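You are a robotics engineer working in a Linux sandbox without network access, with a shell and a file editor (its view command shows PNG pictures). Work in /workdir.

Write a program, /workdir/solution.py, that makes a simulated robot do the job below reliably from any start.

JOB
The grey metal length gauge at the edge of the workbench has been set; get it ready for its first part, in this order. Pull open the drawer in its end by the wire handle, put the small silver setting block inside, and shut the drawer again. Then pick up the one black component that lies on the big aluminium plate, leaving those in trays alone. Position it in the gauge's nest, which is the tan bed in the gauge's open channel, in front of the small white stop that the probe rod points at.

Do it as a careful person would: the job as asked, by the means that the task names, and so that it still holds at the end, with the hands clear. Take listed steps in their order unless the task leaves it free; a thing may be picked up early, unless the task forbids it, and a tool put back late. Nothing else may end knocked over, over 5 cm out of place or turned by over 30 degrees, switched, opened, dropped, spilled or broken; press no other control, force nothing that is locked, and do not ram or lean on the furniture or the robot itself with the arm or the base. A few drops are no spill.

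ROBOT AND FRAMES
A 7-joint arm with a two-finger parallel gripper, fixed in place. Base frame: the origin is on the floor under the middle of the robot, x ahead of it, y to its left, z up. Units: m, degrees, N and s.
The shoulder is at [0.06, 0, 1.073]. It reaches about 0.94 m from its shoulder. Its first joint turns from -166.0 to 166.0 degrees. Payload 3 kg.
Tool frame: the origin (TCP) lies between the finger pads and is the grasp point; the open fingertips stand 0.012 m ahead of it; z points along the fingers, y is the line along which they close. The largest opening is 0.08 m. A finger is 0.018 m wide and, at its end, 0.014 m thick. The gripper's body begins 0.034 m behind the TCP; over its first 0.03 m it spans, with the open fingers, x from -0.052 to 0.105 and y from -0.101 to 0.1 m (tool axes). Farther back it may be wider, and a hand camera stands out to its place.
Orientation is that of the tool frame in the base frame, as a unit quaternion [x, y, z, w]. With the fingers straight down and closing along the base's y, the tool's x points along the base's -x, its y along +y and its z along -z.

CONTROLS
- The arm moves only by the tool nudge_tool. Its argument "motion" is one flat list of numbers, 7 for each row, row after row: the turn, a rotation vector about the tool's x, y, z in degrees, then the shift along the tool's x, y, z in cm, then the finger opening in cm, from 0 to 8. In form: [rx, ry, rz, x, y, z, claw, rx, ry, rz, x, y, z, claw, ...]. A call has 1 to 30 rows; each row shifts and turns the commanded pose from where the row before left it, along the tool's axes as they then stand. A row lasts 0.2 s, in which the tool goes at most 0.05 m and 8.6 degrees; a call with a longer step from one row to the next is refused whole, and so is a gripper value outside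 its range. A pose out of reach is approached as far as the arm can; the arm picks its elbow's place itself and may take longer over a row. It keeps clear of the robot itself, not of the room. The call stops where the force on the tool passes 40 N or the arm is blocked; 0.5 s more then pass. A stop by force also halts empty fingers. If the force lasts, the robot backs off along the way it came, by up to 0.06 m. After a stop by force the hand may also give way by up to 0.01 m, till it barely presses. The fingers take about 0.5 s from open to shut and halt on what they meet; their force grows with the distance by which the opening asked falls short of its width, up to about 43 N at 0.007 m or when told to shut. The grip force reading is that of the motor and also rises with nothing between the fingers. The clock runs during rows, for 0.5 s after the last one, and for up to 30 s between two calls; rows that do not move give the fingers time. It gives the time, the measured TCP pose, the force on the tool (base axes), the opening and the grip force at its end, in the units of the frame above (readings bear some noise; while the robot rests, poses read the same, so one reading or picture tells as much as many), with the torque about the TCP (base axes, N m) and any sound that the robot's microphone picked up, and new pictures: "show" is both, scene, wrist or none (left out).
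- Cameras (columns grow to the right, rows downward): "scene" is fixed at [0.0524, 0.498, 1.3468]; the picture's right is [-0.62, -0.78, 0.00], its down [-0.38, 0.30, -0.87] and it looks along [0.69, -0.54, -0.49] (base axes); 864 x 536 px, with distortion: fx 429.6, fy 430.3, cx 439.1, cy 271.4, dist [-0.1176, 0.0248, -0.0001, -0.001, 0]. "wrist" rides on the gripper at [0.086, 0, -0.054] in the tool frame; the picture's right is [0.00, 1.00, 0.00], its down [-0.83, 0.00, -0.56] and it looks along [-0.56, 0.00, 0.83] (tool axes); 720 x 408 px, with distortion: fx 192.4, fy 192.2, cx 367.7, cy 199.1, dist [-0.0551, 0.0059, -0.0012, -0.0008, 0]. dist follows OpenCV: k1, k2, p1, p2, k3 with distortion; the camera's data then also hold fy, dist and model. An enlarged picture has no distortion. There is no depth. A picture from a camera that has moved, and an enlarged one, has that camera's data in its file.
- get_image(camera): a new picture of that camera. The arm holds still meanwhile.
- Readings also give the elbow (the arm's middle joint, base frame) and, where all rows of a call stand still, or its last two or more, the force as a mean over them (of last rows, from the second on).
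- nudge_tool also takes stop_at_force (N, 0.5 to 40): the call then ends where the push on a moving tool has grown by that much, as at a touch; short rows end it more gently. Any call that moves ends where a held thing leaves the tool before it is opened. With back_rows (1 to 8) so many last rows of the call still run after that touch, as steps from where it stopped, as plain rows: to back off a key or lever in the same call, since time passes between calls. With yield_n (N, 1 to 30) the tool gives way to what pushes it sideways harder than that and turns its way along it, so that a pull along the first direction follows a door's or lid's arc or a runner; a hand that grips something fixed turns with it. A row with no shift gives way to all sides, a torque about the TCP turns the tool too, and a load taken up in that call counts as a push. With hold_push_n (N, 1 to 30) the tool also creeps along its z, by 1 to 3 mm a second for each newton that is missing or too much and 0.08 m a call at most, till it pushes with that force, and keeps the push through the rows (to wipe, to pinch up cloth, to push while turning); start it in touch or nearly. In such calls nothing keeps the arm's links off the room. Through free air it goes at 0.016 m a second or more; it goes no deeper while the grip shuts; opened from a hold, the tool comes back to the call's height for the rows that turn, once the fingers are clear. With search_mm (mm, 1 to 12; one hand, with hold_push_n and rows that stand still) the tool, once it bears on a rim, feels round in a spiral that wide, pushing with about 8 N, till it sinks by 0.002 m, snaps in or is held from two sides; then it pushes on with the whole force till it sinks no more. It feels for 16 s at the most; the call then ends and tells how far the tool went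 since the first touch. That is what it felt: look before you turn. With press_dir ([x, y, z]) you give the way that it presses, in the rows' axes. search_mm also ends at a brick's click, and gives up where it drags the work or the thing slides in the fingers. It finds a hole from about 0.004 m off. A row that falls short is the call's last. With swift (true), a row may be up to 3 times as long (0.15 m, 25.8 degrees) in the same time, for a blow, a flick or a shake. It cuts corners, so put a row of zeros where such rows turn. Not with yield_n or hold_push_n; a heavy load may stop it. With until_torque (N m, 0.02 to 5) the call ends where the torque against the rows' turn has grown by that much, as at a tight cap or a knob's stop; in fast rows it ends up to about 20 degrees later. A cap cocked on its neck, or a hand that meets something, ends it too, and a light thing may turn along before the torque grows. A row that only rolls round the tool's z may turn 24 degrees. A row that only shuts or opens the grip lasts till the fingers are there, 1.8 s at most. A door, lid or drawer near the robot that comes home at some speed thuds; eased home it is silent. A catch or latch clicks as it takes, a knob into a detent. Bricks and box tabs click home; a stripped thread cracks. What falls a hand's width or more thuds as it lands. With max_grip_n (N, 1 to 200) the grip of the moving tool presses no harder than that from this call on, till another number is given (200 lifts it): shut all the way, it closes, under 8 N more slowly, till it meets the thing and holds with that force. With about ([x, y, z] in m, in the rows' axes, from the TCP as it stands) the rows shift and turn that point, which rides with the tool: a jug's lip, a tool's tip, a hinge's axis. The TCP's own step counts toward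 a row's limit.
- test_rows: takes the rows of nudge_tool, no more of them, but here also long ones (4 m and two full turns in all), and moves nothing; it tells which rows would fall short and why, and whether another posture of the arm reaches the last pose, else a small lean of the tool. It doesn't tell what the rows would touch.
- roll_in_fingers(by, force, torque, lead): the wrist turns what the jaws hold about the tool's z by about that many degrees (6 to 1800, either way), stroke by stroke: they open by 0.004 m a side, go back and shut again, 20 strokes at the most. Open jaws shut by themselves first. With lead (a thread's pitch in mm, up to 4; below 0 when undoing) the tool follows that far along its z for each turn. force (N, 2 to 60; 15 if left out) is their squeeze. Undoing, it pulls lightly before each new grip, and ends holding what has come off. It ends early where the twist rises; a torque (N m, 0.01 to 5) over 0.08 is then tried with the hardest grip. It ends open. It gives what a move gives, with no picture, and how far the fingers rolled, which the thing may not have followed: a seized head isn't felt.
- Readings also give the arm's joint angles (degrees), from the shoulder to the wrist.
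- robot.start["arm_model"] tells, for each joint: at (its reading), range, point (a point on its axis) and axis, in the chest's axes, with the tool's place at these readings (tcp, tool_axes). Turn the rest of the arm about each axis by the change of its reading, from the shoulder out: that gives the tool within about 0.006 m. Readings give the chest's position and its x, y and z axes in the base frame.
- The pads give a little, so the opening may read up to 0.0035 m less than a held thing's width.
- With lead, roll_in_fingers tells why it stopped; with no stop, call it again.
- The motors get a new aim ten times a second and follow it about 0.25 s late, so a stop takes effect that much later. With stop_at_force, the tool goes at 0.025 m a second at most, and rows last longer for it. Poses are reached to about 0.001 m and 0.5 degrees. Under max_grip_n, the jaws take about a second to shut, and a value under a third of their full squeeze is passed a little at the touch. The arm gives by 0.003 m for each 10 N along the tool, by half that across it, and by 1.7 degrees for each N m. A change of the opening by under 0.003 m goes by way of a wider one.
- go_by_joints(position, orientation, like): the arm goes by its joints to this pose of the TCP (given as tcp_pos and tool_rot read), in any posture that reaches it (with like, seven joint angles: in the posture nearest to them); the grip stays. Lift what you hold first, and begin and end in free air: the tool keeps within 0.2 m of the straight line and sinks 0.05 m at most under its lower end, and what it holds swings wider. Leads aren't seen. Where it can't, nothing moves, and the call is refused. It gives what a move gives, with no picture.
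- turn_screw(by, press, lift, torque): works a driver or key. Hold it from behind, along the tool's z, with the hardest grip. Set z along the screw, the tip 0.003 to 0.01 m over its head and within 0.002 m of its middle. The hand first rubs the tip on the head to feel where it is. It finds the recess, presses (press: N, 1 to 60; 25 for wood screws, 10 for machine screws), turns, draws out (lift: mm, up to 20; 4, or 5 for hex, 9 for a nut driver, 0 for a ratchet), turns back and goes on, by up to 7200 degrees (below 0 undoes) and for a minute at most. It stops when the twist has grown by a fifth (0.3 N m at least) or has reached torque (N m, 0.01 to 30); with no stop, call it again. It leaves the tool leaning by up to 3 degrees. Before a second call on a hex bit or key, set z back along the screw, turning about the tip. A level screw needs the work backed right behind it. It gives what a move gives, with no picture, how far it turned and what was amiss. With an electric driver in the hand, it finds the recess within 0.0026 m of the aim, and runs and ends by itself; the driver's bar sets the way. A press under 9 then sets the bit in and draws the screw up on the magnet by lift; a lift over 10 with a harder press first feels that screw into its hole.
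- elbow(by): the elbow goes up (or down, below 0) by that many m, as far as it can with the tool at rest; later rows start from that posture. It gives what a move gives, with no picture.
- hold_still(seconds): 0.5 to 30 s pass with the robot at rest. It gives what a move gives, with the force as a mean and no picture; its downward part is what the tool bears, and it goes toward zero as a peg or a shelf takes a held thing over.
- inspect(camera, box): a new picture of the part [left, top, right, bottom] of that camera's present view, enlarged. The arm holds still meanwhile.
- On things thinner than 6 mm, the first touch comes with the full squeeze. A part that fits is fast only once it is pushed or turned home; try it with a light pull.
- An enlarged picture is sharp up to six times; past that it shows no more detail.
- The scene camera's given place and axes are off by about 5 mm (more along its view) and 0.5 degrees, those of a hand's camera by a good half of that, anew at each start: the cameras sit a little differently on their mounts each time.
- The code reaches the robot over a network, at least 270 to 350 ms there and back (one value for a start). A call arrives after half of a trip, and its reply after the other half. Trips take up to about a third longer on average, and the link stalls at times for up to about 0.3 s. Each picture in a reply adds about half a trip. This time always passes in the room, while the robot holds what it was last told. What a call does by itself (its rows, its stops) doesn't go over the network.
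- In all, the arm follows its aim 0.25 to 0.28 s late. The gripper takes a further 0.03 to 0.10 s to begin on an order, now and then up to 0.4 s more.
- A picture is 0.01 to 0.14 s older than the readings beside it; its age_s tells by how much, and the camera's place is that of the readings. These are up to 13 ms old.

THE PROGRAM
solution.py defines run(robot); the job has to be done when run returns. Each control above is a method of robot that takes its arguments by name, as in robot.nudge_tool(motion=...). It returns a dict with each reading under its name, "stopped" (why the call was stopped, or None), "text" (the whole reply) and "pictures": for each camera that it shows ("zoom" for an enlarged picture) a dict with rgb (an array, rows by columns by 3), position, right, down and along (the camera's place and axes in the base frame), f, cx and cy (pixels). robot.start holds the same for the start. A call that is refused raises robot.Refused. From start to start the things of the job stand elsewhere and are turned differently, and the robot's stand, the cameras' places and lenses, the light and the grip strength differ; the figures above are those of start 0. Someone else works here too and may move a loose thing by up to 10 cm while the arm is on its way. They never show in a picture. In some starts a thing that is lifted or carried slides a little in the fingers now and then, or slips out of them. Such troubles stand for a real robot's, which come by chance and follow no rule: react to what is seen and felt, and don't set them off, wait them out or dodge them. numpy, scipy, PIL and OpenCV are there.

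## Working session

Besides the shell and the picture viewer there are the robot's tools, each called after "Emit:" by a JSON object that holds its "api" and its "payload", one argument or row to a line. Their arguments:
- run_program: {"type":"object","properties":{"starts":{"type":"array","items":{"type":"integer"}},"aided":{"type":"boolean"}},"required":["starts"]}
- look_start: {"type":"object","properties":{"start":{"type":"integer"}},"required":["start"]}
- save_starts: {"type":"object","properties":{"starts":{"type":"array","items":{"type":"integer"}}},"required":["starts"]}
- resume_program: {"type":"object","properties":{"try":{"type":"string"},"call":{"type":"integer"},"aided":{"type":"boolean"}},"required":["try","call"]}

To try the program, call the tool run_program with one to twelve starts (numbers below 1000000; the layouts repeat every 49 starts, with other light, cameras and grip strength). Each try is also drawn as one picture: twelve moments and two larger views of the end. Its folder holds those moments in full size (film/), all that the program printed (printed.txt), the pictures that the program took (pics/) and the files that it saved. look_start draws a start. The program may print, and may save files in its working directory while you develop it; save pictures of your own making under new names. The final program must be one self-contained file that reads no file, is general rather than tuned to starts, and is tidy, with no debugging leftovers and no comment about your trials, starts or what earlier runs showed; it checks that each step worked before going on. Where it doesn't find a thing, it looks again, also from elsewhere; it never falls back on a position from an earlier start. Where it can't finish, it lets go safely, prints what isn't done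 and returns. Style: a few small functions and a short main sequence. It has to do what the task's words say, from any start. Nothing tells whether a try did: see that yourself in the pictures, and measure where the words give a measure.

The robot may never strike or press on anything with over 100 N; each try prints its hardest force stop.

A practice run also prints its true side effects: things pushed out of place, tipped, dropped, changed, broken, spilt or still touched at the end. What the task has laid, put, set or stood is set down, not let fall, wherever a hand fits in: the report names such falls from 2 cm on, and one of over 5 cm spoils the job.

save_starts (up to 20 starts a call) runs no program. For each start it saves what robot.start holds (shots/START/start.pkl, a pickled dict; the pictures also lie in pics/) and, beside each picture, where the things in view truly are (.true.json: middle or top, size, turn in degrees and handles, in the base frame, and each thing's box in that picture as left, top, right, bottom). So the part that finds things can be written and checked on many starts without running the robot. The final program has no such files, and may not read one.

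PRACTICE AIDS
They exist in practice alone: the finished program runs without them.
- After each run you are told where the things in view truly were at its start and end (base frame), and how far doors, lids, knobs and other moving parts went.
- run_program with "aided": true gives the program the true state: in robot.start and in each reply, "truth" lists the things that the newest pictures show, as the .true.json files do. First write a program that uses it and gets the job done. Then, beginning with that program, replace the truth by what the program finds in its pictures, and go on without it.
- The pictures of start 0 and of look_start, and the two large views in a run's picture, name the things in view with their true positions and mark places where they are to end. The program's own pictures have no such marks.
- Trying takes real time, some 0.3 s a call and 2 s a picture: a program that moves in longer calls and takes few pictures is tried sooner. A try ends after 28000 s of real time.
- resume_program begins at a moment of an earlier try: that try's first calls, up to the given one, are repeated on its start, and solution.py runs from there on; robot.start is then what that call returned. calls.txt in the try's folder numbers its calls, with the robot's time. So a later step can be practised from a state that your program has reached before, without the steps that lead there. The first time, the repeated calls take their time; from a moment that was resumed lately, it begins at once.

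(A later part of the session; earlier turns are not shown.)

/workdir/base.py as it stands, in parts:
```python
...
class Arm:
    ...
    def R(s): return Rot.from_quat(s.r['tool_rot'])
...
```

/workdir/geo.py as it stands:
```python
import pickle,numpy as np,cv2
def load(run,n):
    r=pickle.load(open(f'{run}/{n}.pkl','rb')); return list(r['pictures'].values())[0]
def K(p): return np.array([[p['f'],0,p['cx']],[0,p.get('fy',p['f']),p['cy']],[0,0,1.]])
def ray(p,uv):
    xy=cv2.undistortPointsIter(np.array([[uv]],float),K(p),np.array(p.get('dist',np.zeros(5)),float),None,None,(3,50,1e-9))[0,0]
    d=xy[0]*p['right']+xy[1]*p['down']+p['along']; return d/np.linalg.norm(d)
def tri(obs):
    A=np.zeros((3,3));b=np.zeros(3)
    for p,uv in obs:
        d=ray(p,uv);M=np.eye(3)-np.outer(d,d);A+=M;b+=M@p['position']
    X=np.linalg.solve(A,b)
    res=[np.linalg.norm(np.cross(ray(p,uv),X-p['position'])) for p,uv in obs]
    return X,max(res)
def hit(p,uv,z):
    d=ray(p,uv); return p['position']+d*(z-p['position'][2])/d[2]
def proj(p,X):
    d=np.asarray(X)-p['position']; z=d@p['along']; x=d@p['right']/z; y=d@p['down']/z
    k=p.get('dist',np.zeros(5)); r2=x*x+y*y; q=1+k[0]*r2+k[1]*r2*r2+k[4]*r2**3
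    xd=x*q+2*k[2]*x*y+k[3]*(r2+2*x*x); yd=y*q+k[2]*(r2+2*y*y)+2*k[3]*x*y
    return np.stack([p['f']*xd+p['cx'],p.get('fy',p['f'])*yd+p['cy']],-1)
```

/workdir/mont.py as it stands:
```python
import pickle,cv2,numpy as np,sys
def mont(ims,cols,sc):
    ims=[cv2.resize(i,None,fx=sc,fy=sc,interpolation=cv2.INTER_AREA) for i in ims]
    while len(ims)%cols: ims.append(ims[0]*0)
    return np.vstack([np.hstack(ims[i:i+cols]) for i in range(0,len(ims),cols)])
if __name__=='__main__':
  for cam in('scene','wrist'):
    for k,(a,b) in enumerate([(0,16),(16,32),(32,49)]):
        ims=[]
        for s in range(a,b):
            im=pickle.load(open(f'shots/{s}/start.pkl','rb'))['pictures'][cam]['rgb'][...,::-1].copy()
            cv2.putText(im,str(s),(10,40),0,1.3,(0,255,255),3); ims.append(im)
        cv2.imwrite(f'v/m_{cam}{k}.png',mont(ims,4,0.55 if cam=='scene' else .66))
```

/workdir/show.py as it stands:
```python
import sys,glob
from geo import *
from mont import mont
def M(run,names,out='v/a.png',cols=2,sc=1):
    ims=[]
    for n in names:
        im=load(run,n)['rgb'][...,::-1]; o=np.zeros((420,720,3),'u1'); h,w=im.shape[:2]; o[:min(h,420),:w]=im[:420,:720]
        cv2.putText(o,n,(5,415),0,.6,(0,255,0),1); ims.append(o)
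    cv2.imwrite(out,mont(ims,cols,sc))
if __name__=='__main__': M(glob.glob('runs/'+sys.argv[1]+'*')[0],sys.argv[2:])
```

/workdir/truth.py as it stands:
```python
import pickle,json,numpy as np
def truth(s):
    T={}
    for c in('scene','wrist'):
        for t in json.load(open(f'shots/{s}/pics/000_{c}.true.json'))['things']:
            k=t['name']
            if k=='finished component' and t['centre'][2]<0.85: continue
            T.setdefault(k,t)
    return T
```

View /workdir/start0/pics/000_scene.png

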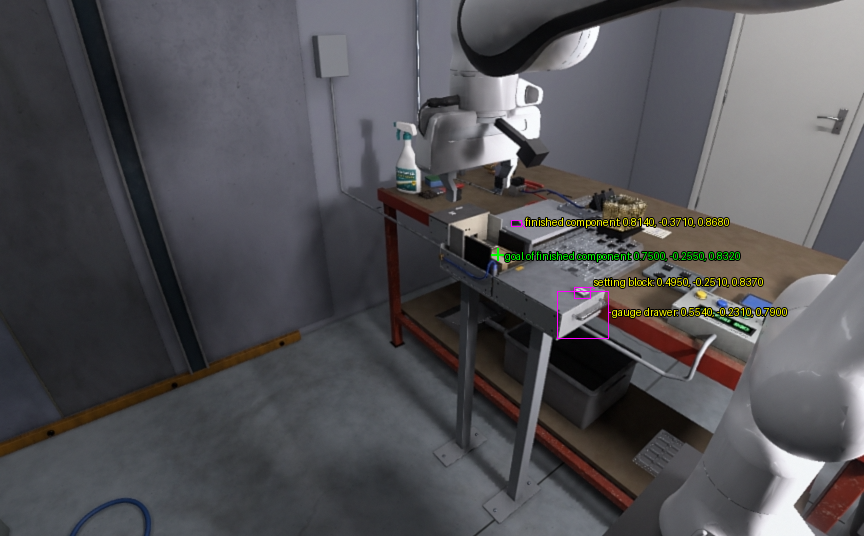

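View /workdir/v/m_wrist0.png

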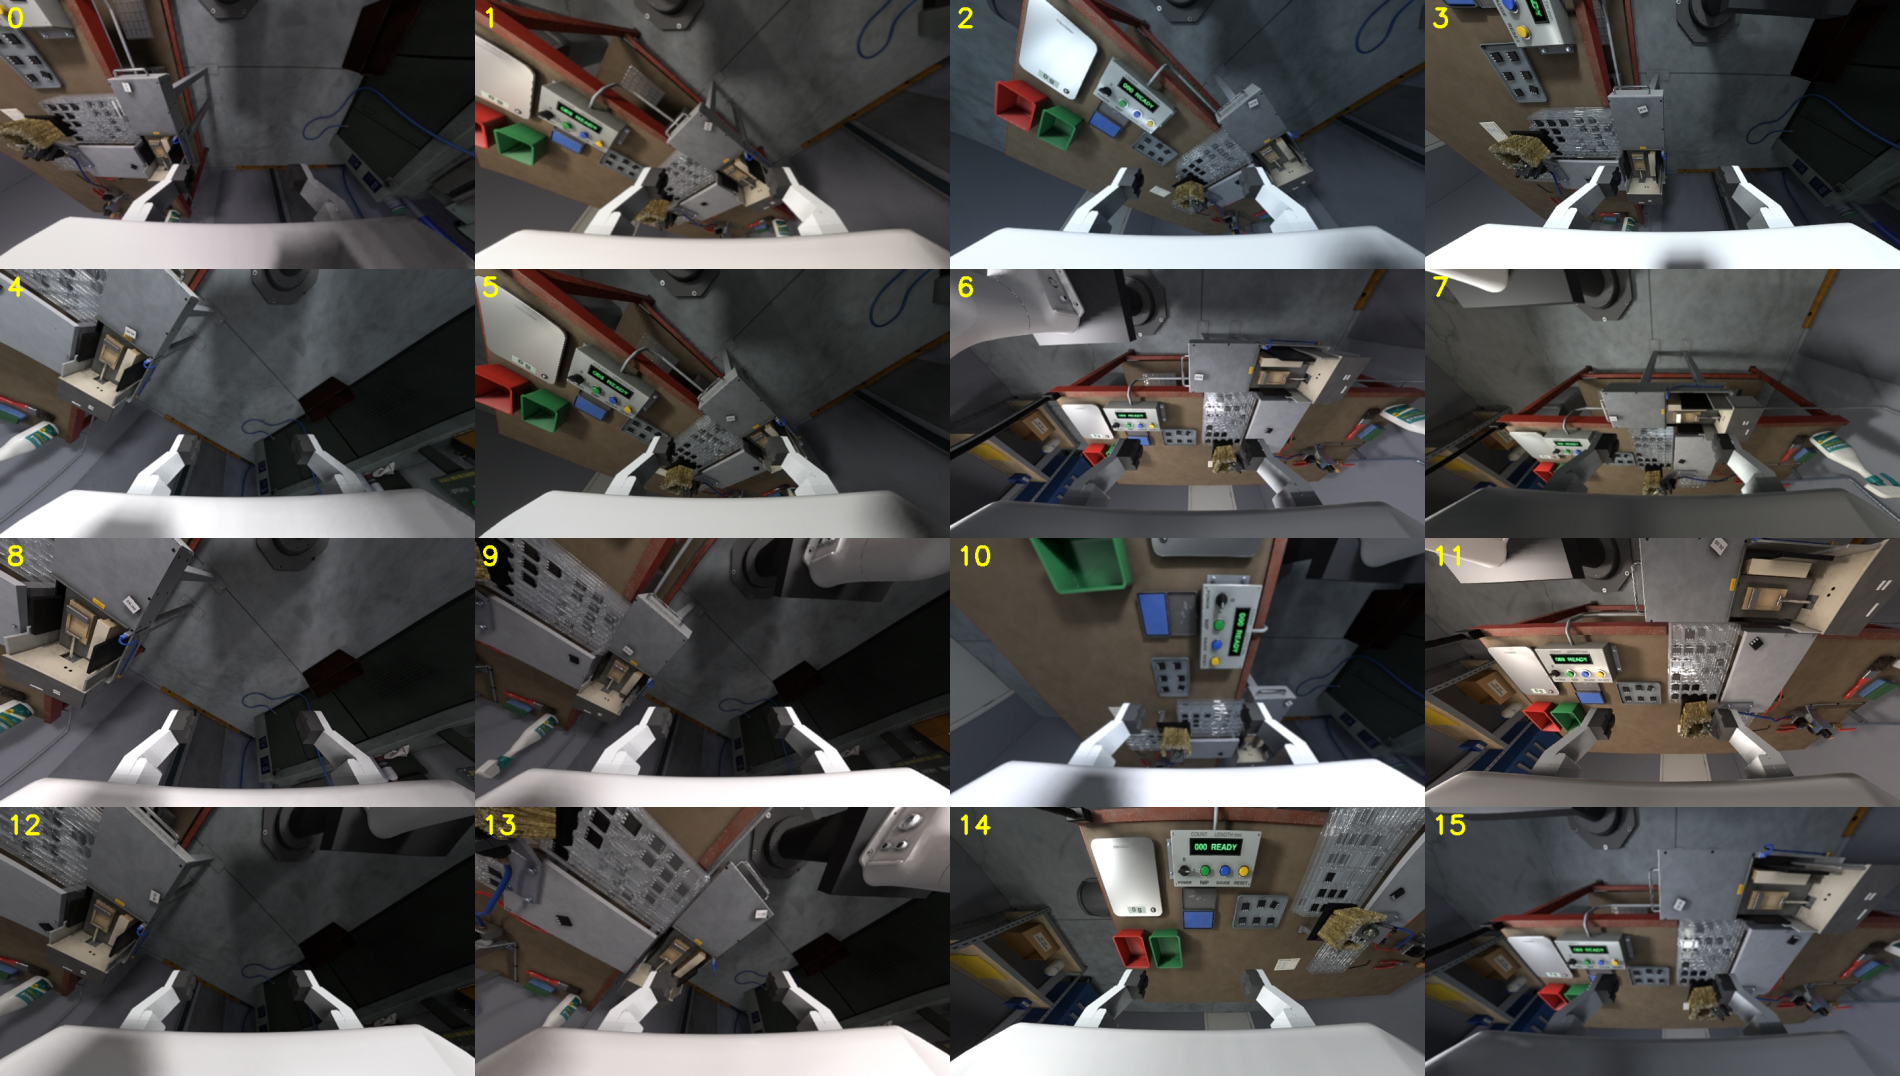

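View /workdir/v/m_scene0.png

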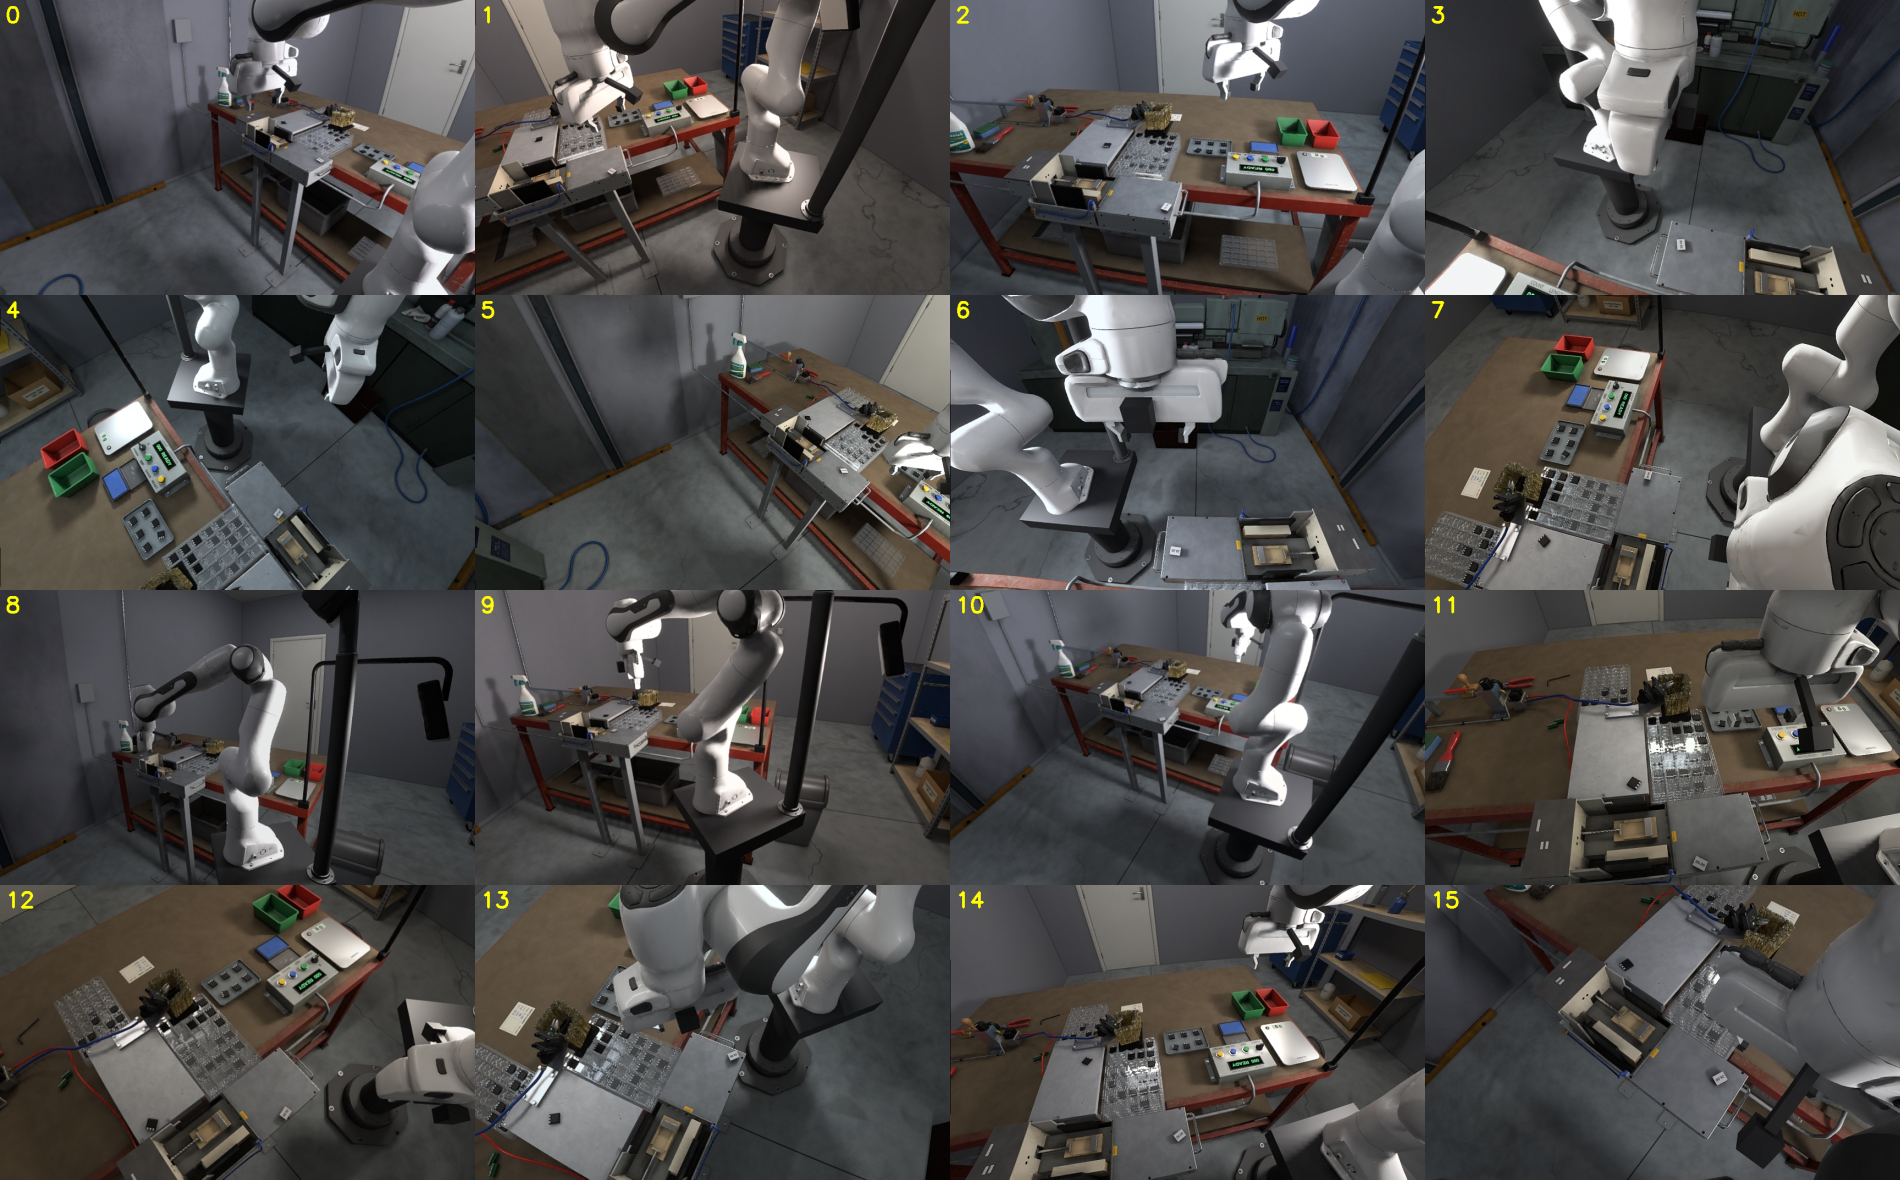

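```bash
cd /workdir && python3 -c "
import json
for t in json.load(open('shots/0/pics/000_scene.true.json'))['things']: print(t)
import pickle
d=pickle.load(open('shots/0/start.pkl','rb')); print(d.keys()); print({k:(v if k!='rgb' else v.shape) for k,v in d['pictures']['wrist'].items()}); print(d['arm_model'])
"
```

```text
{'name': 'gauge drawer', 'centre': [0.554, -0.231, 0.79], 'handles': [[0.45, -0.243, 0.815]], 'moves': 'slides', 'axis': [-1.0, 0.0, 0.0], 'now': 0.0, 'shut_open': [0.0, 0.15], 'box': [557, 291, 608, 338]}
{'name': 'setting block', 'centre': [0.495, -0.251, 0.837], 'size': [0.026, 0.02, 0.009], 'yaw': -6.0, 'tilt': 0, 'foot_top_z': [0.833, 0.842], 'box': [574, 287, 590, 298]}
{'name': 'finished component', 'centre': [0.814, -0.371, 0.868], 'size': [0.024, 0.026, 0.006], 'yaw': -36.0, 'tilt': 0, 'foot_top_z': [0.865, 0.871], 'box': [511, 220, 521, 226]}
{'name': 'gauge nest', 'top': [0.75, -0.255, 0.832], 'size': [0.048, 0.029], 'yaw': 0.0}
dict_keys(['stopped', 'text', 't', 'tcp_pos', 'tool_rot', 'contact_force', 'torque', 'gripper_width', 'finger_force', 'joint angles', 'elbow', 'chest position', 'chest axes', 'pictures', 'arm_model'])
{'position': array([0.4047, 0.0862, 1.2037]), 'right': array([0.0014, 1.    , 0.0011]), 'down': array([ 0.8263, -0.0019,  0.5631]), 'along': array([ 5.631e-01,  1.000e-04, -8.263e-01]), 'f': 192.4, 'cx': 367.7, 'cy': 199.1, 'fy': 192.2, 'dist': array([-0.0551,  0.0059, -0.0012, -0.0008,  0.    ]), 'model': 'radial', 'age_s': 0.035, 'rgb': (408, 720, 3)}
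{'at': [9.85, -21.6, 1.26, 129.77, 0.48, 71.83, 10.87], 'range': [[-164.0, 164.0], [-99.0, 99.0], [-164.0, 164.0], [6.0, 174.0], [-164.0, 164.0], [-33.0, 179.0], [-209.0, 119.0]], 'point': [[0.06, 0.0, 0.0], [0.06, 0.0, 0.0], [-0.0546, -0.0199, 0.2938], [0.0206, -0.005, 0.3242], [0.4041, 0.0693, 0.2828], [0.4041, 0.0693, 0.2828], [0.4905, 0.0859, 0.1758]], 'axis': [[0.0, 0.0, 1.0], [-0.171, 0.9853, 0.0], [-0.3627, -0.063, 0.9298], [-0.1911, 0.9815, -0.0081], [0.9331, 0.1791, -0.3118], [-0.1885, 0.9821, -0.0001], [0.0, -0.0001, -1.0]], 'slides': [False, False, False, False, False, False, False], 'tcp': [0.4905, 0.0859, 0.0758], 'tool_axes': [[-1.0, 0.0, 0.0], [0.0, 1.0, -0.0001], [0.0, -0.0001, -1.0]]}
```

```bash
cd /workdir && ls runs/012_start26 runs/010_start16 | head -80; python3 show.py 012 z3_1 z4_1 z5_1 z6_1; cp v/a.png v/b.png; python3 show.py 008 z0_0 z5_0 z8_0 z11_0; python3 -c "
from geo import *
a=load('runs/008_start26','e5'); b=load('runs/008_start26','z5_0')
for p in (a,b): print({k:(v if k!='rgb' else v.shape) for k,v in p.items()})
"
```

```text
runs/010_start16:
calls.txt
e0.pkl
e1.pkl
e2.pkl
film
film.png
pics
printed.txt
solution.py
z0.pkl
z1.pkl
z2.pkl
z3.pkl
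z4.pkl
z5.pkl

runs/012_start26:
calls.txt
e0.pkl
e1.pkl
e3.pkl
e4.pkl
e5.pkl
e6.pkl
film
film.png
pics
printed.txt
solution.py
z0_0.pkl
z1_0.pkl
z3_0.pkl
z3_1.pkl
z3_2.pkl
z4_0.pkl
z4_1.pkl
z5_0.pkl
z5_1.pkl
z5_2.pkl
z6_0.pkl
z6_1.pkl
z6_2.pkl
{'position': array([0.4094, 0.1283, 1.0593]), 'right': array([ 0.7074,  0.7068, -0.0011]), 'down': array([ 0.5855, -0.5851,  0.5611]), 'along': array([ 0.396 , -0.3975, -0.8278]), 'f': 192.4, 'cx': 367.7, 'cy': 199.1, 'fy': 192.2, 'dist': array([-0.0551,  0.0059, -0.0012, -0.0008,  0.    ]), 'model': 'radial', 'age_s': 0.047, 'rgb': (408, 720, 3)}
{'position': array([0.4094, 0.1283, 1.0592]), 'right': array([ 0.7074,  0.7068, -0.0011]), 'down': array([ 0.5855, -0.5851,  0.5611]), 'along': array([ 0.3959, -0.3975, -0.8278]), 'f': 519.6, 'cx': 359.7, 'cy': 346.2, 'age_s': 0.026, 'rgb': (411, 720, 3)}
```

View /workdir/v/b.png

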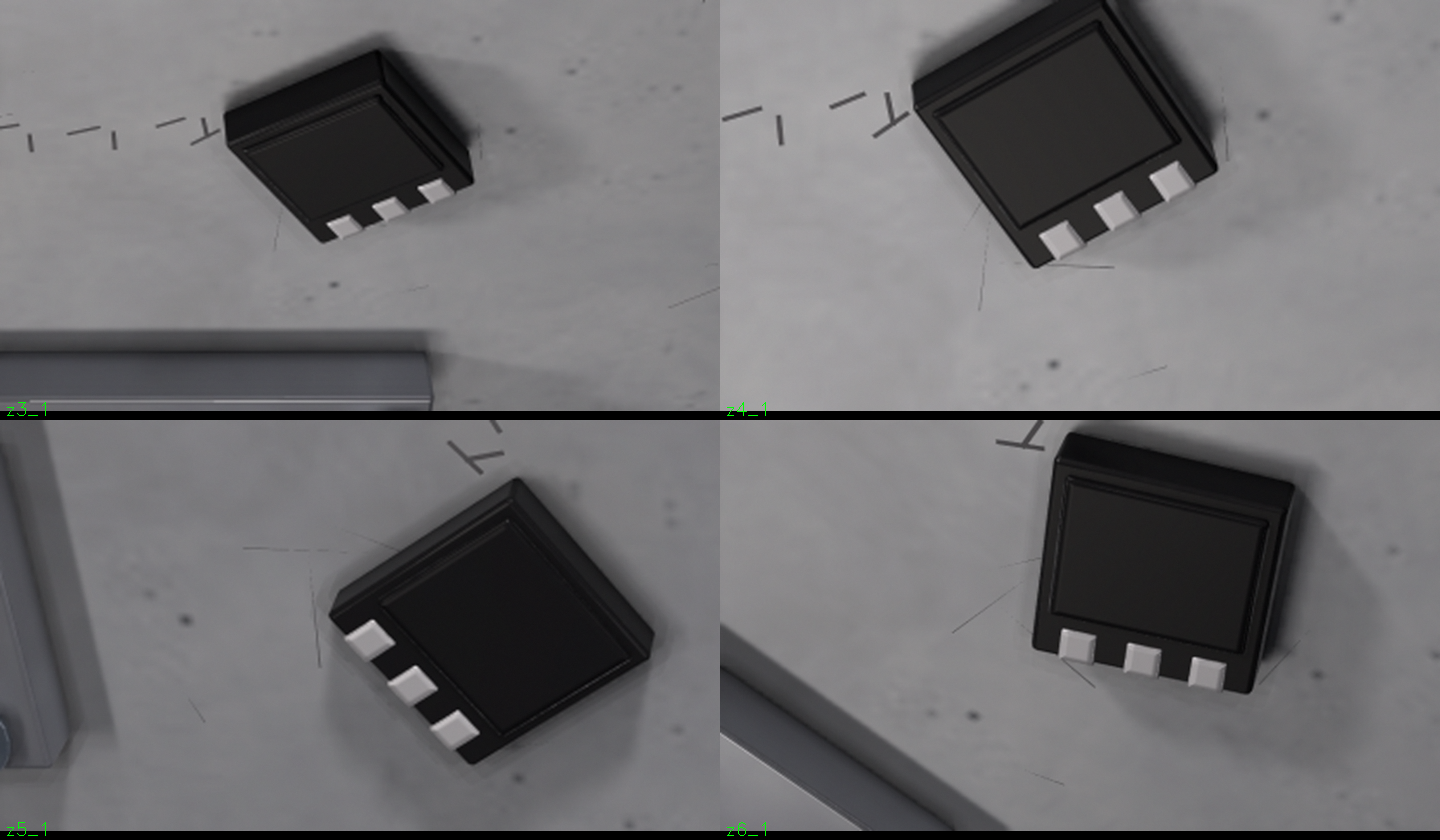

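View /workdir/v/a.png

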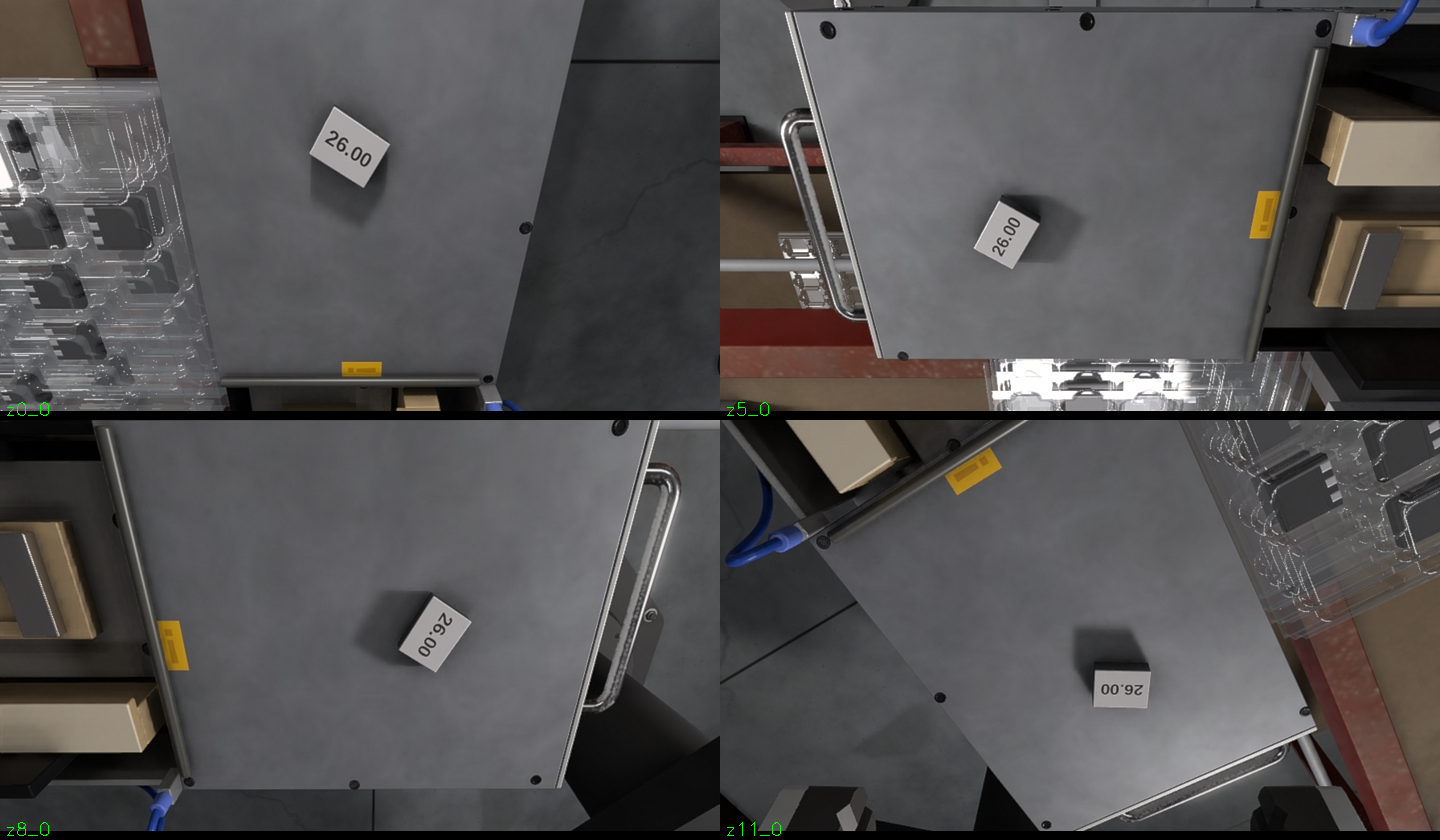

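```bash
mkdir -p /workdir/src && cd /workdir && cat > src/a_head.py <<'EOF'
"""Get the length gauge ready: setting block into its drawer, black component into its nest.

Lengths are in mm.  Once the gauge is found, everything is in its frame: the origin is the middle of
the nest's bed, x runs from the drawer toward the probe, y away from the bench, z up.
"""
from itertools import product

import cv2
import numpy as np
from scipy.ndimage import map_coordinates
from scipy.optimize import least_squares
from scipy.spatial.transform import Rotation as Rot

NEST_HEIGHT = 832.0
UP = np.array([0.0, 0.0, 1.0])


class NotDone(Exception):
    """A step could not be completed."""


def turn(axis, degrees):
    return Rot.from_euler(axis, degrees, degrees=True)


def tool(heading, pitch=0.0, roll=0.0):
    """Fingers down, camera behind `heading`; pitch leans the fingers toward it, roll to its left."""
    return turn('ZYX', [heading, -pitch, roll]) * turn('y', 180)


class Frame:
    """A level frame at the height of the nest."""

    def __init__(self, x=0.0, y=0.0, yaw=0.0):
        self.origin, self.yaw, self.R = np.array([x, y, NEST_HEIGHT]), yaw, turn('z', yaw)

    def to_base(self, p):
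        return self.R.apply(p) + self.origin

    def from_base(self, p):
        return self.R.inv().apply(p - self.origin)


class View:
    """A picture and its camera in a frame; `mount` is the camera's shift and turn on its holder."""

    def __init__(self, pic, frame, mount=np.zeros(6)):
        axes = np.c_[pic['right'], pic['down'], pic['along']]
        self.pic, self.rgb = pic, pic['rgb']
        self.eye = frame.from_base(1000 * np.array(pic['position']) + axes @ mount[:3])
        self.axes = frame.R.as_matrix().T @ axes @ Rot.from_rotvec(mount[3:], degrees=True).as_matrix()
        self.f, self.c = np.array([pic['f'], pic.get('fy', pic['f'])]), np.array([pic['cx'], pic['cy']])
        self.dist = np.array(pic.get('dist', np.zeros(5)), float)

    def project(self, p):
        q = (np.asarray(p, float) - self.eye) @ self.axes
        x, y = np.moveaxis(q[..., :2] / np.maximum(q[..., 2:], 1.0), -1, 0)
        k1, k2, p1, p2, _ = self.dist
        r2 = np.minimum(x * x + y * y, 6.0)
        s = 1 + k1 * r2 + k2 * r2 * r2 + 2 * (p1 * y + p2 * x)
        return np.stack([x * s + p2 * r2, y * s + p1 * r2], -1) * self.f + self.c

    def hit(self, uv, z):
        """Where the ray through a pixel meets the level z."""
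        xy = cv2.undistortPoints(((np.array(uv) - self.c) / self.f).reshape(1, 1, 2), np.eye(3), self.dist)
        ray = self.axes @ np.r_[xy.ravel(), 1]
        return self.eye + ray * (z - self.eye[2]) / min(ray[2], -1e-3)

    def sample(self, image, p):
        """Values of a one-channel image at points of the scene; nan outside the picture."""
        return map_coordinates(image, np.moveaxis(self.project(p), -1, 0)[::-1], order=1, cval=np.nan)

    def tones(self, blur=0.7):
        """Log brightness and log red-to-blue ratio."""
        rgb = cv2.GaussianBlur(self.rgb.astype(np.float32), (0, 0), blur) + 8
        return np.log(rgb.mean(2)), np.log(rgb[..., 0] / rgb[..., 2])


def grid(x0, x1, y0, y1, z, step):
    x, y = np.meshgrid(np.arange(x0, x1 + 1e-6, step), np.arange(y0, y1 + 1e-6, step))
    return np.stack([x, y, np.full(x.shape, float(z))], -1)

EOF
cat > src/b_find.py <<'EOF'

STICKER = np.array([-86.0, 26.0, 1.0])
# Patches of the gauge: x0, x1, y0, y1, z, then brightness and warmth against those of its cover.
LOOKS = [(-265, -190, -45, 95, 1, 0, 0), (-180, -105, -45, 95, 1, 0, 0), (-100, -88, -45, 0, 1, 0, 0),
         (-100, -88, 50, 90, 1, 0, 0), (-18, 18, -14, 14, 0, -.05, .45), (-55, 45, 52, 62, 20, .2, .25),
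         (-55, 45, 28, 36, -8, -.6, .1), (-68, -57, -35, 35, -8, -.6, .1), (-20, 55, 72, 75, 42, -1.3, .1),
         (-25, 50, -52, -47, 30, -1.3, .1), (-25, 130, -180, -85, 33, .1, 0), (-25, 130, -290, -190, 33, .1, 0),
         (120, 160, -45, 80, 70, -.5, .05), (-260, -90, 125, 145, 1, -.45, 0), (-335, -312, 0, 95, 1, -.45, .1)]


def correlation(values, model):
    """Row-wise correlation with the model, skipping what is unseen and scaled down for it."""
    seen = np.isfinite(values)
    n = np.maximum(seen.sum(-1, keepdims=True), 1)
    a, b = (np.where(seen, v - np.where(seen, v, 0).sum(-1, keepdims=True) / n, 0) for v in (values, model))
    return (a * b).sum(-1) / np.sqrt((a * a).sum(-1) * (b * b).sum(-1) + 1e-6) * np.sqrt(seen.mean(-1))


def spot_gauge(pic):
    """Score and rough frame of the gauge: each yellow spot is tried as its sticker, at every heading."""
    view = View(pic, Frame())
    light, warm = view.tones()
    yellow = warm - cv2.medianBlur(np.clip(warm * 60 + 100, 0, 255).astype(np.uint8), 31) / 60 + 100 / 60
    rows, cols = np.nonzero((yellow == cv2.dilate(yellow, np.ones((9, 9)))) & (yellow > .2) & (light > 3.4))
    points = np.array([(x, y, z) for x0, x1, y0, y1, z, *_ in LOOKS
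                       for x, y in product(np.linspace(x0, x1, 4), np.linspace(y0, y1, 4))]) - STICKER
    model = np.repeat(np.array(LOOKS)[:, 5:], 16, 0)
    yaws = np.arange(0, 360, 3.0)
    fans = np.einsum('aij,nj->ani', turn('z', yaws[:, None]).as_matrix(), points)
    best = 0.0, None
    for i in np.argsort(-yellow[rows, cols])[:150]:
        patch = yellow[max(rows[i] - 12, 0):rows[i] + 13, max(cols[i] - 12, 0):cols[i] + 13]
        v, u = np.nonzero(patch > .6 * yellow[rows[i], cols[i]])
        spot = view.hit((max(cols[i] - 12, 0) + u.mean(), max(rows[i] - 12, 0) + v.mean()), STICKER[2])
        if not 250 < np.hypot(*spot[:2]) < 1000:
            continue
        score = sum(correlation(view.sample(im, fans + spot), m) for im, m in zip((light, warm), model.T)) / 2
        k = np.argmax(score)
        if score[k] > best[0]:
            best = score[k], Frame(*(spot - turn('z', yaws[k]).apply(STICKER))[:2], yaws[k])
    return best

EOF
cat > t_coarse.py <<'EOF'
import time
exec(open('src/a_head.py').read()+open('src/b_find.py').read())
from truth import *
for s in range(49):
    T=truth(s); d=pickle.load(open(f'shots/{s}/start.pkl','rb'))
    ax=np.array(T['gauge drawer']['axis']); yaw=np.degrees(np.arctan2(-ax[1],-ax[0])); N=np.array(T['gauge nest']['top'])*1000
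    out=f'{s:2d}'
    for c in('scene','wrist'):
        t=time.time(); sc,F=spot_gauge(d['pictures'][c])
        if F is None: out+=' | none'; continue
        e=np.linalg.norm(F.origin-N); a=(F.yaw-yaw+180)%360-180
        out+=f' | {sc:.2f} {e:5.0f} {a:5.0f} {time.time()-t:.1f}s'+(' BAD' if e>35 or abs(a)>10 else '    ')
    print(out)
EOF
python3 t_coarse.py
```

```text
 0 | 0.60    17     0 0.3s     | 0.54     5    -3 0.2s    
 1 | 0.52    29    81 0.5s BAD | 0.72     2     0 0.3s    
 2 | 0.58    15     0 0.4s     | 0.81     5     0 0.3s    
 3 | 0.80     2     3 0.2s     | 0.78     5     3 0.2s    
 4 | 0.87     6     0 0.3s     | 0.76     9     3 0.2s    
 5 | 0.60     4     3 0.4s     | 0.54   352  -177 0.3s BAD
 6 | 0.87     6     3 0.2s     | 0.82     2     0 0.3s    
 7 | 0.83     4     0 0.3s     | 0.58     5     0 0.3s    
 8 | 0.58    22     0 0.2s     | 0.69     6     0 0.1s    
 9 | 0.55     3     0 0.3s     | 0.85     1     0 0.2s    
10 | 0.63    25     0 0.3s     | 0.44   319  -153 0.2s BAD
11 | 0.82     6     0 0.7s     | 0.91     3     0 0.6s    
12 | 0.87    12     0 0.4s     | 0.81     4     0 0.2s    
13 | 0.86     7     3 0.4s     | 0.87     4     0 0.2s    
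14 | 0.81     5     3 0.6s     | 0.50   333  -123 0.5s BAD
15 | 0.90     3     0 0.6s     | 0.87     3     0 0.4s    
16 | 0.89     2     0 0.6s     | 0.88     0     0 0.5s    
17 | 0.89     1     3 0.4s     | 0.53   349  -165 0.3s BAD
18 | 0.73    10     0 0.6s     | 0.92     5     0 0.4s    
19 | 0.88     6     0 0.4s     | 0.54     6     0 0.3s    
20 | 0.60     6     3 0.3s     | 0.35   414  -159 0.2s BAD
21 | 0.60     8     0 0.3s     | 0.74     8     0 0.3s    
22 | 0.57    14     3 0.3s     | 0.46   347   168 0.3s BAD
23 | 0.89     6     3 0.5s     | 0.72     7     3 0.5s    
24 | 0.87     6     0 0.4s     | 0.65     3     0 0.2s    
25 | 0.82    18     0 0.3s     | 0.82     1     0 0.4s    
26 | 0.55     3     3 0.4s     | 0.88     1     0 0.3s    
27 | 0.56     6     3 0.3s     | 0.86     2     0 0.2s    
28 | 0.74     6     0 0.4s     | 0.58   344  -132 0.4s BAD
29 | 0.83     2     0 0.3s     | 0.42   299    99 0.2s BAD
30 | 0.58    15    -3 0.5s     | 0.55   352  -168 0.3s BAD
31 | 0.79     1     3 0.3s     | 0.89     4     3 0.2s    
32 | 0.84     4     0 0.6s     | 0.58     7     6 0.4s    
33 | 0.94     5     3 0.4s     | 0.92     5     0 0.2s    
34 | 0.73     5     0 0.5s     | 0.80     4     0 0.3s    
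35 | 0.92     2     0 0.4s     | 0.56     8     6 0.3s    
36 | 0.60    12     3 0.3s     | 0.67     4     0 0.3s    
37 | 0.91    11     0 0.4s     | 0.72     6     0 0.4s    
38 | 0.88     4     0 0.4s     | 0.69     2     0 0.5s    
39 | 0.81     8     3 0.3s     | 0.46  1086  -111 0.3s BAD
40 | 0.72    10    -3 0.3s     | 0.45   377  -159 0.3s BAD
41 | 0.54     5     3 0.4s     | 0.72     4     0 0.3s    
42 | 0.82    12     0 0.2s     | 0.76     9     3 0.3s    
43 | 0.89     4     3 0.3s     | 0.43   389  -159 0.4s BAD
44 | 0.74     5     0 0.5s     | 0.90     3     3 0.3s    
45 | 0.63    23     3 0.3s     | 0.85     1     0 0.2s    
46 | 0.96     2     0 0.5s     | 0.72     9     0 0.1s    
47 | 0.71     7     0 0.4s     | 0.62     5     0 0.4s    
48 | 0.59     8    -3 0.4s     | 0.55     5     0 0.3s    
```

```bash
cd /workdir && cat > src/c_arm.py <<'EOF'

class Arm:
    """The robot, moved and read in the present frame."""

    def __init__(self, robot):
        self.robot, self.reply = robot, robot.start
        self.frame, self.mount, self.claw = Frame(), np.zeros(6), 80.0
        self.shoulder = 1000 * np.add(robot.start['chest position'], robot.start['arm_model']['point'][1])

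    def base_pose(self, reply=None):
        reply = reply or self.reply
        return 1000 * np.array(reply['tcp_pos']), Rot.from_quat(reply['tool_rot'])

    def pose(self):
        p, R = self.base_pose()
        return self.frame.from_base(p), self.frame.R.inv() * R

    def width(self):
        return 1000 * self.reply['gripper_width']

    def bearing(self, base_point):
        x, y, _ = base_point - self.shoulder
        return np.degrees(np.arctan2(y, x))

    def coordinates(self, p, R):
        """Place and Euler angles, the heading counted on the side where the last joint can turn."""
        heading, pitch, roll = (R * turn('y', 180)).as_euler('ZYX', degrees=True)
        low = self.bearing(p) - 135
        return np.r_[p, low + (heading - low) % 360, -pitch, roll]

    def go(self, p, R=None, claw=None, step=35.0, **options):
        """Move along a straight line; tells whether the move ran to its end."""
        self.claw = self.claw if claw is None else claw
        p0, R0 = self.base_pose()
        a = self.coordinates(p0, R0)
        b = self.coordinates(self.frame.to_base(p), R0 if R is None else self.frame.R * R)
        n = int(max(np.linalg.norm((b - a)[:3]) / step, np.abs(b - a)[3:].sum() / 8)) + 1
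        path = [(c[:3], tool(*c[3:])) for c in np.linspace(a, b, n + 1)]
        rows = [np.r_[(Ra.inv() * Rb).as_rotvec(degrees=True), Ra.inv().apply(pb - pa) / 10, self.claw / 10]
                for (pa, Ra), (pb, Rb) in zip(path, path[1:])]
        for i in range(0, n, 30):
            self.reply = self.robot.nudge_tool(motion=np.concatenate(rows[i:i + 30]).tolist(), **options)
            if self.reply['stopped']:
                return False
        return np.linalg.norm(self.pose()[0] - p) < 8

    def fingers(self, claw, force=200):
        self.claw = claw
        self.reply = self.robot.nudge_tool(motion=[0, 0, 0, 0, 0, 0, claw / 10] * 2, max_grip_n=force)

    def look(self, points=None):
        """A wrist picture, enlarged round the given points if they are in view."""
        if points is not None:
            uv = self.camera().project(np.reshape(points, (-1, 3)))
            size = np.array(self.robot.start['pictures']['wrist']['rgb'].shape[1::-1])
            low, high = np.clip(uv.min(0), 0, size), np.clip(uv.max(0), 0, size)
            half = size * np.clip(((high - low) / size).max(), 1 / 6, 1) / 2
            centre = np.clip((low + high) / 2, half, size - half)
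            box = np.r_[centre - half, centre + half].round().astype(int).tolist()
            return View(self.robot.inspect(camera='wrist', box=box)['pictures']['zoom'], self.frame, self.mount)
        return View(self.robot.get_image(camera='wrist')['pictures']['wrist'], self.frame, self.mount)

    def camera(self):
        """The wrist camera where it is now, without a new picture."""
        (p0, R0), (p, R) = self.base_pose(self.robot.start), self.base_pose()
        pic, since = dict(self.robot.start['pictures']['wrist']), R * R0.inv()
        pic['position'] = (p + since.apply(1000 * np.array(pic['position']) - p0)) / 1000
        pic.update({axis: since.apply(np.array(pic[axis])) for axis in ('right', 'down', 'along')})
        return View(pic, self.frame, self.mount)

EOF
cat > src/dbg.py <<'EOF'

import pickle, traceback
_run = run
class Spy:
    def __init__(s, robot):
        s._r = robot; s.start = robot.start; s.Refused = robot.Refused; s.n = 0; s.k = 0; s.arm = None; s.T = {}
        s.note(robot.start)
    def note(s, r):
        t = r.get('truth')
        if t:
            for x in (t if isinstance(t, list) else t['things']):
                if x['name'] == 'finished component' and 'tray' in str(x): continue
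                s.T[x['name']] = x
    def __getattr__(s, name):
        f = getattr(s._r, name)
        def call(**kw):
            r = f(**kw); s.n += 1; s.note(r); a = s.arm
            if r.get('pictures'):
                s.k += 1
                pic = list(r['pictures'].values())[0]
                d = dict(pic={k: v for k, v in pic.items() if k != 'rgb'}, png=cv2.imencode('.png', pic['rgb'])[1], truth=dict(s.T), frame=(*a.frame.origin[:2], a.frame.yaw), mount=a.mount, reply={k: v for k, v in a.reply.items() if k not in ('pictures', 'truth')}, stack=[x.name for x in traceback.extract_stack()[-5:-1]])
                pickle.dump(d, open(f'p{s.k:02d}.pkl', 'wb'))
                print(f'  [{s.n}] pic {s.k}', d['stack'][-2])
            elif 'tcp_pos' in r and VERBOSE:
                p = a.frame.from_base(1000 * np.array(r['tcp_pos'])); e = (a.frame.R.inv() * Rot.from_quat(r['tool_rot']) * turn('y', 180)).as_euler('ZYX', degrees=True) * [1, -1, 1]
                print(f'  [{s.n}] {name[:5]} t{r["t"]:.0f}', p.round(1), e.round(1), 'F', np.round(r['contact_force'], 1), f'w{r["gripper_width"]*1000:.1f}/{r["finger_force"]:.0f}', np.round(r['joint angles']).astype(int), r['stopped'] or '', r.get('sound', ''))
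            return r
        return call
VERBOSE = True
_init = Arm.__init__
def _init2(self, robot):
    _init(self, robot); robot.arm = self
Arm.__init__ = _init2
def run(robot):
    np.set_printoptions(suppress=True, linewidth=200)
    _run(Spy(robot))
EOF
cat > src/x_collect.py <<'EOF'

def run(robot):
    arm = Arm(robot)
    score, arm.frame = max((spot_gauge(p) for p in robot.start['pictures'].values()), key=lambda s: s[0])
    arm.go([-175, 25, 220], tool(-45))
    score, arm.frame = spot_gauge(arm.look().pic); print(score)
    for h, p in ((-90, (-175, 30, 160)), (0, (-185, 25, 160)), (90, (-175, 20, 160))):
        arm.go(p, tool(h)); arm.look(grid(-290, -60, -70, 120, 0, 10))
    T = robot.T
    b = arm.frame.from_base(1000*np.array(T['setting block']['centre'])); yaw = (T['setting block']['yaw'] - arm.frame.yaw + 90) % 180 - 90
    arm.go(b + [0, 0, 120], tool(yaw), 50); arm.go(b + [0, 0, 60], tool(yaw), 50); arm.look(b + grid(-35, 35, -35, 35, 0, 70))
    arm.go(b + [0, 0, 150], tool(yaw), 80)
    arm.go([-20, -110, 170], tool(-50, 20)); arm.look(grid(-45, 150, -310, -65, 33, 5))
    c = arm.frame.from_base(1000*np.array(T['finished component']['centre']))
    az = arm.bearing(arm.frame.to_base(c)) - arm.frame.yaw
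    R = tool(az, 25); arm.go(c - R.apply([0, 0, 130]), R, 50); arm.look(c + grid(-35, 35, -35, 35, 0, 70))
    arm.go([-20, -60, 170], tool(0, 15)); arm.go([-20, 0, 90], tool(0, 15)); arm.look(grid(-45, 45, -35, 35, 0, 10))
EOF
cat src/a_head.py src/b_find.py src/c_arm.py src/x_collect.py src/dbg.py > solution.py; python3 -c "import solution"; du -sh runs; df -h . | tail -1
```

```text
150M	runs
/dev/vda        252G  1.7G   80G   3% /
```

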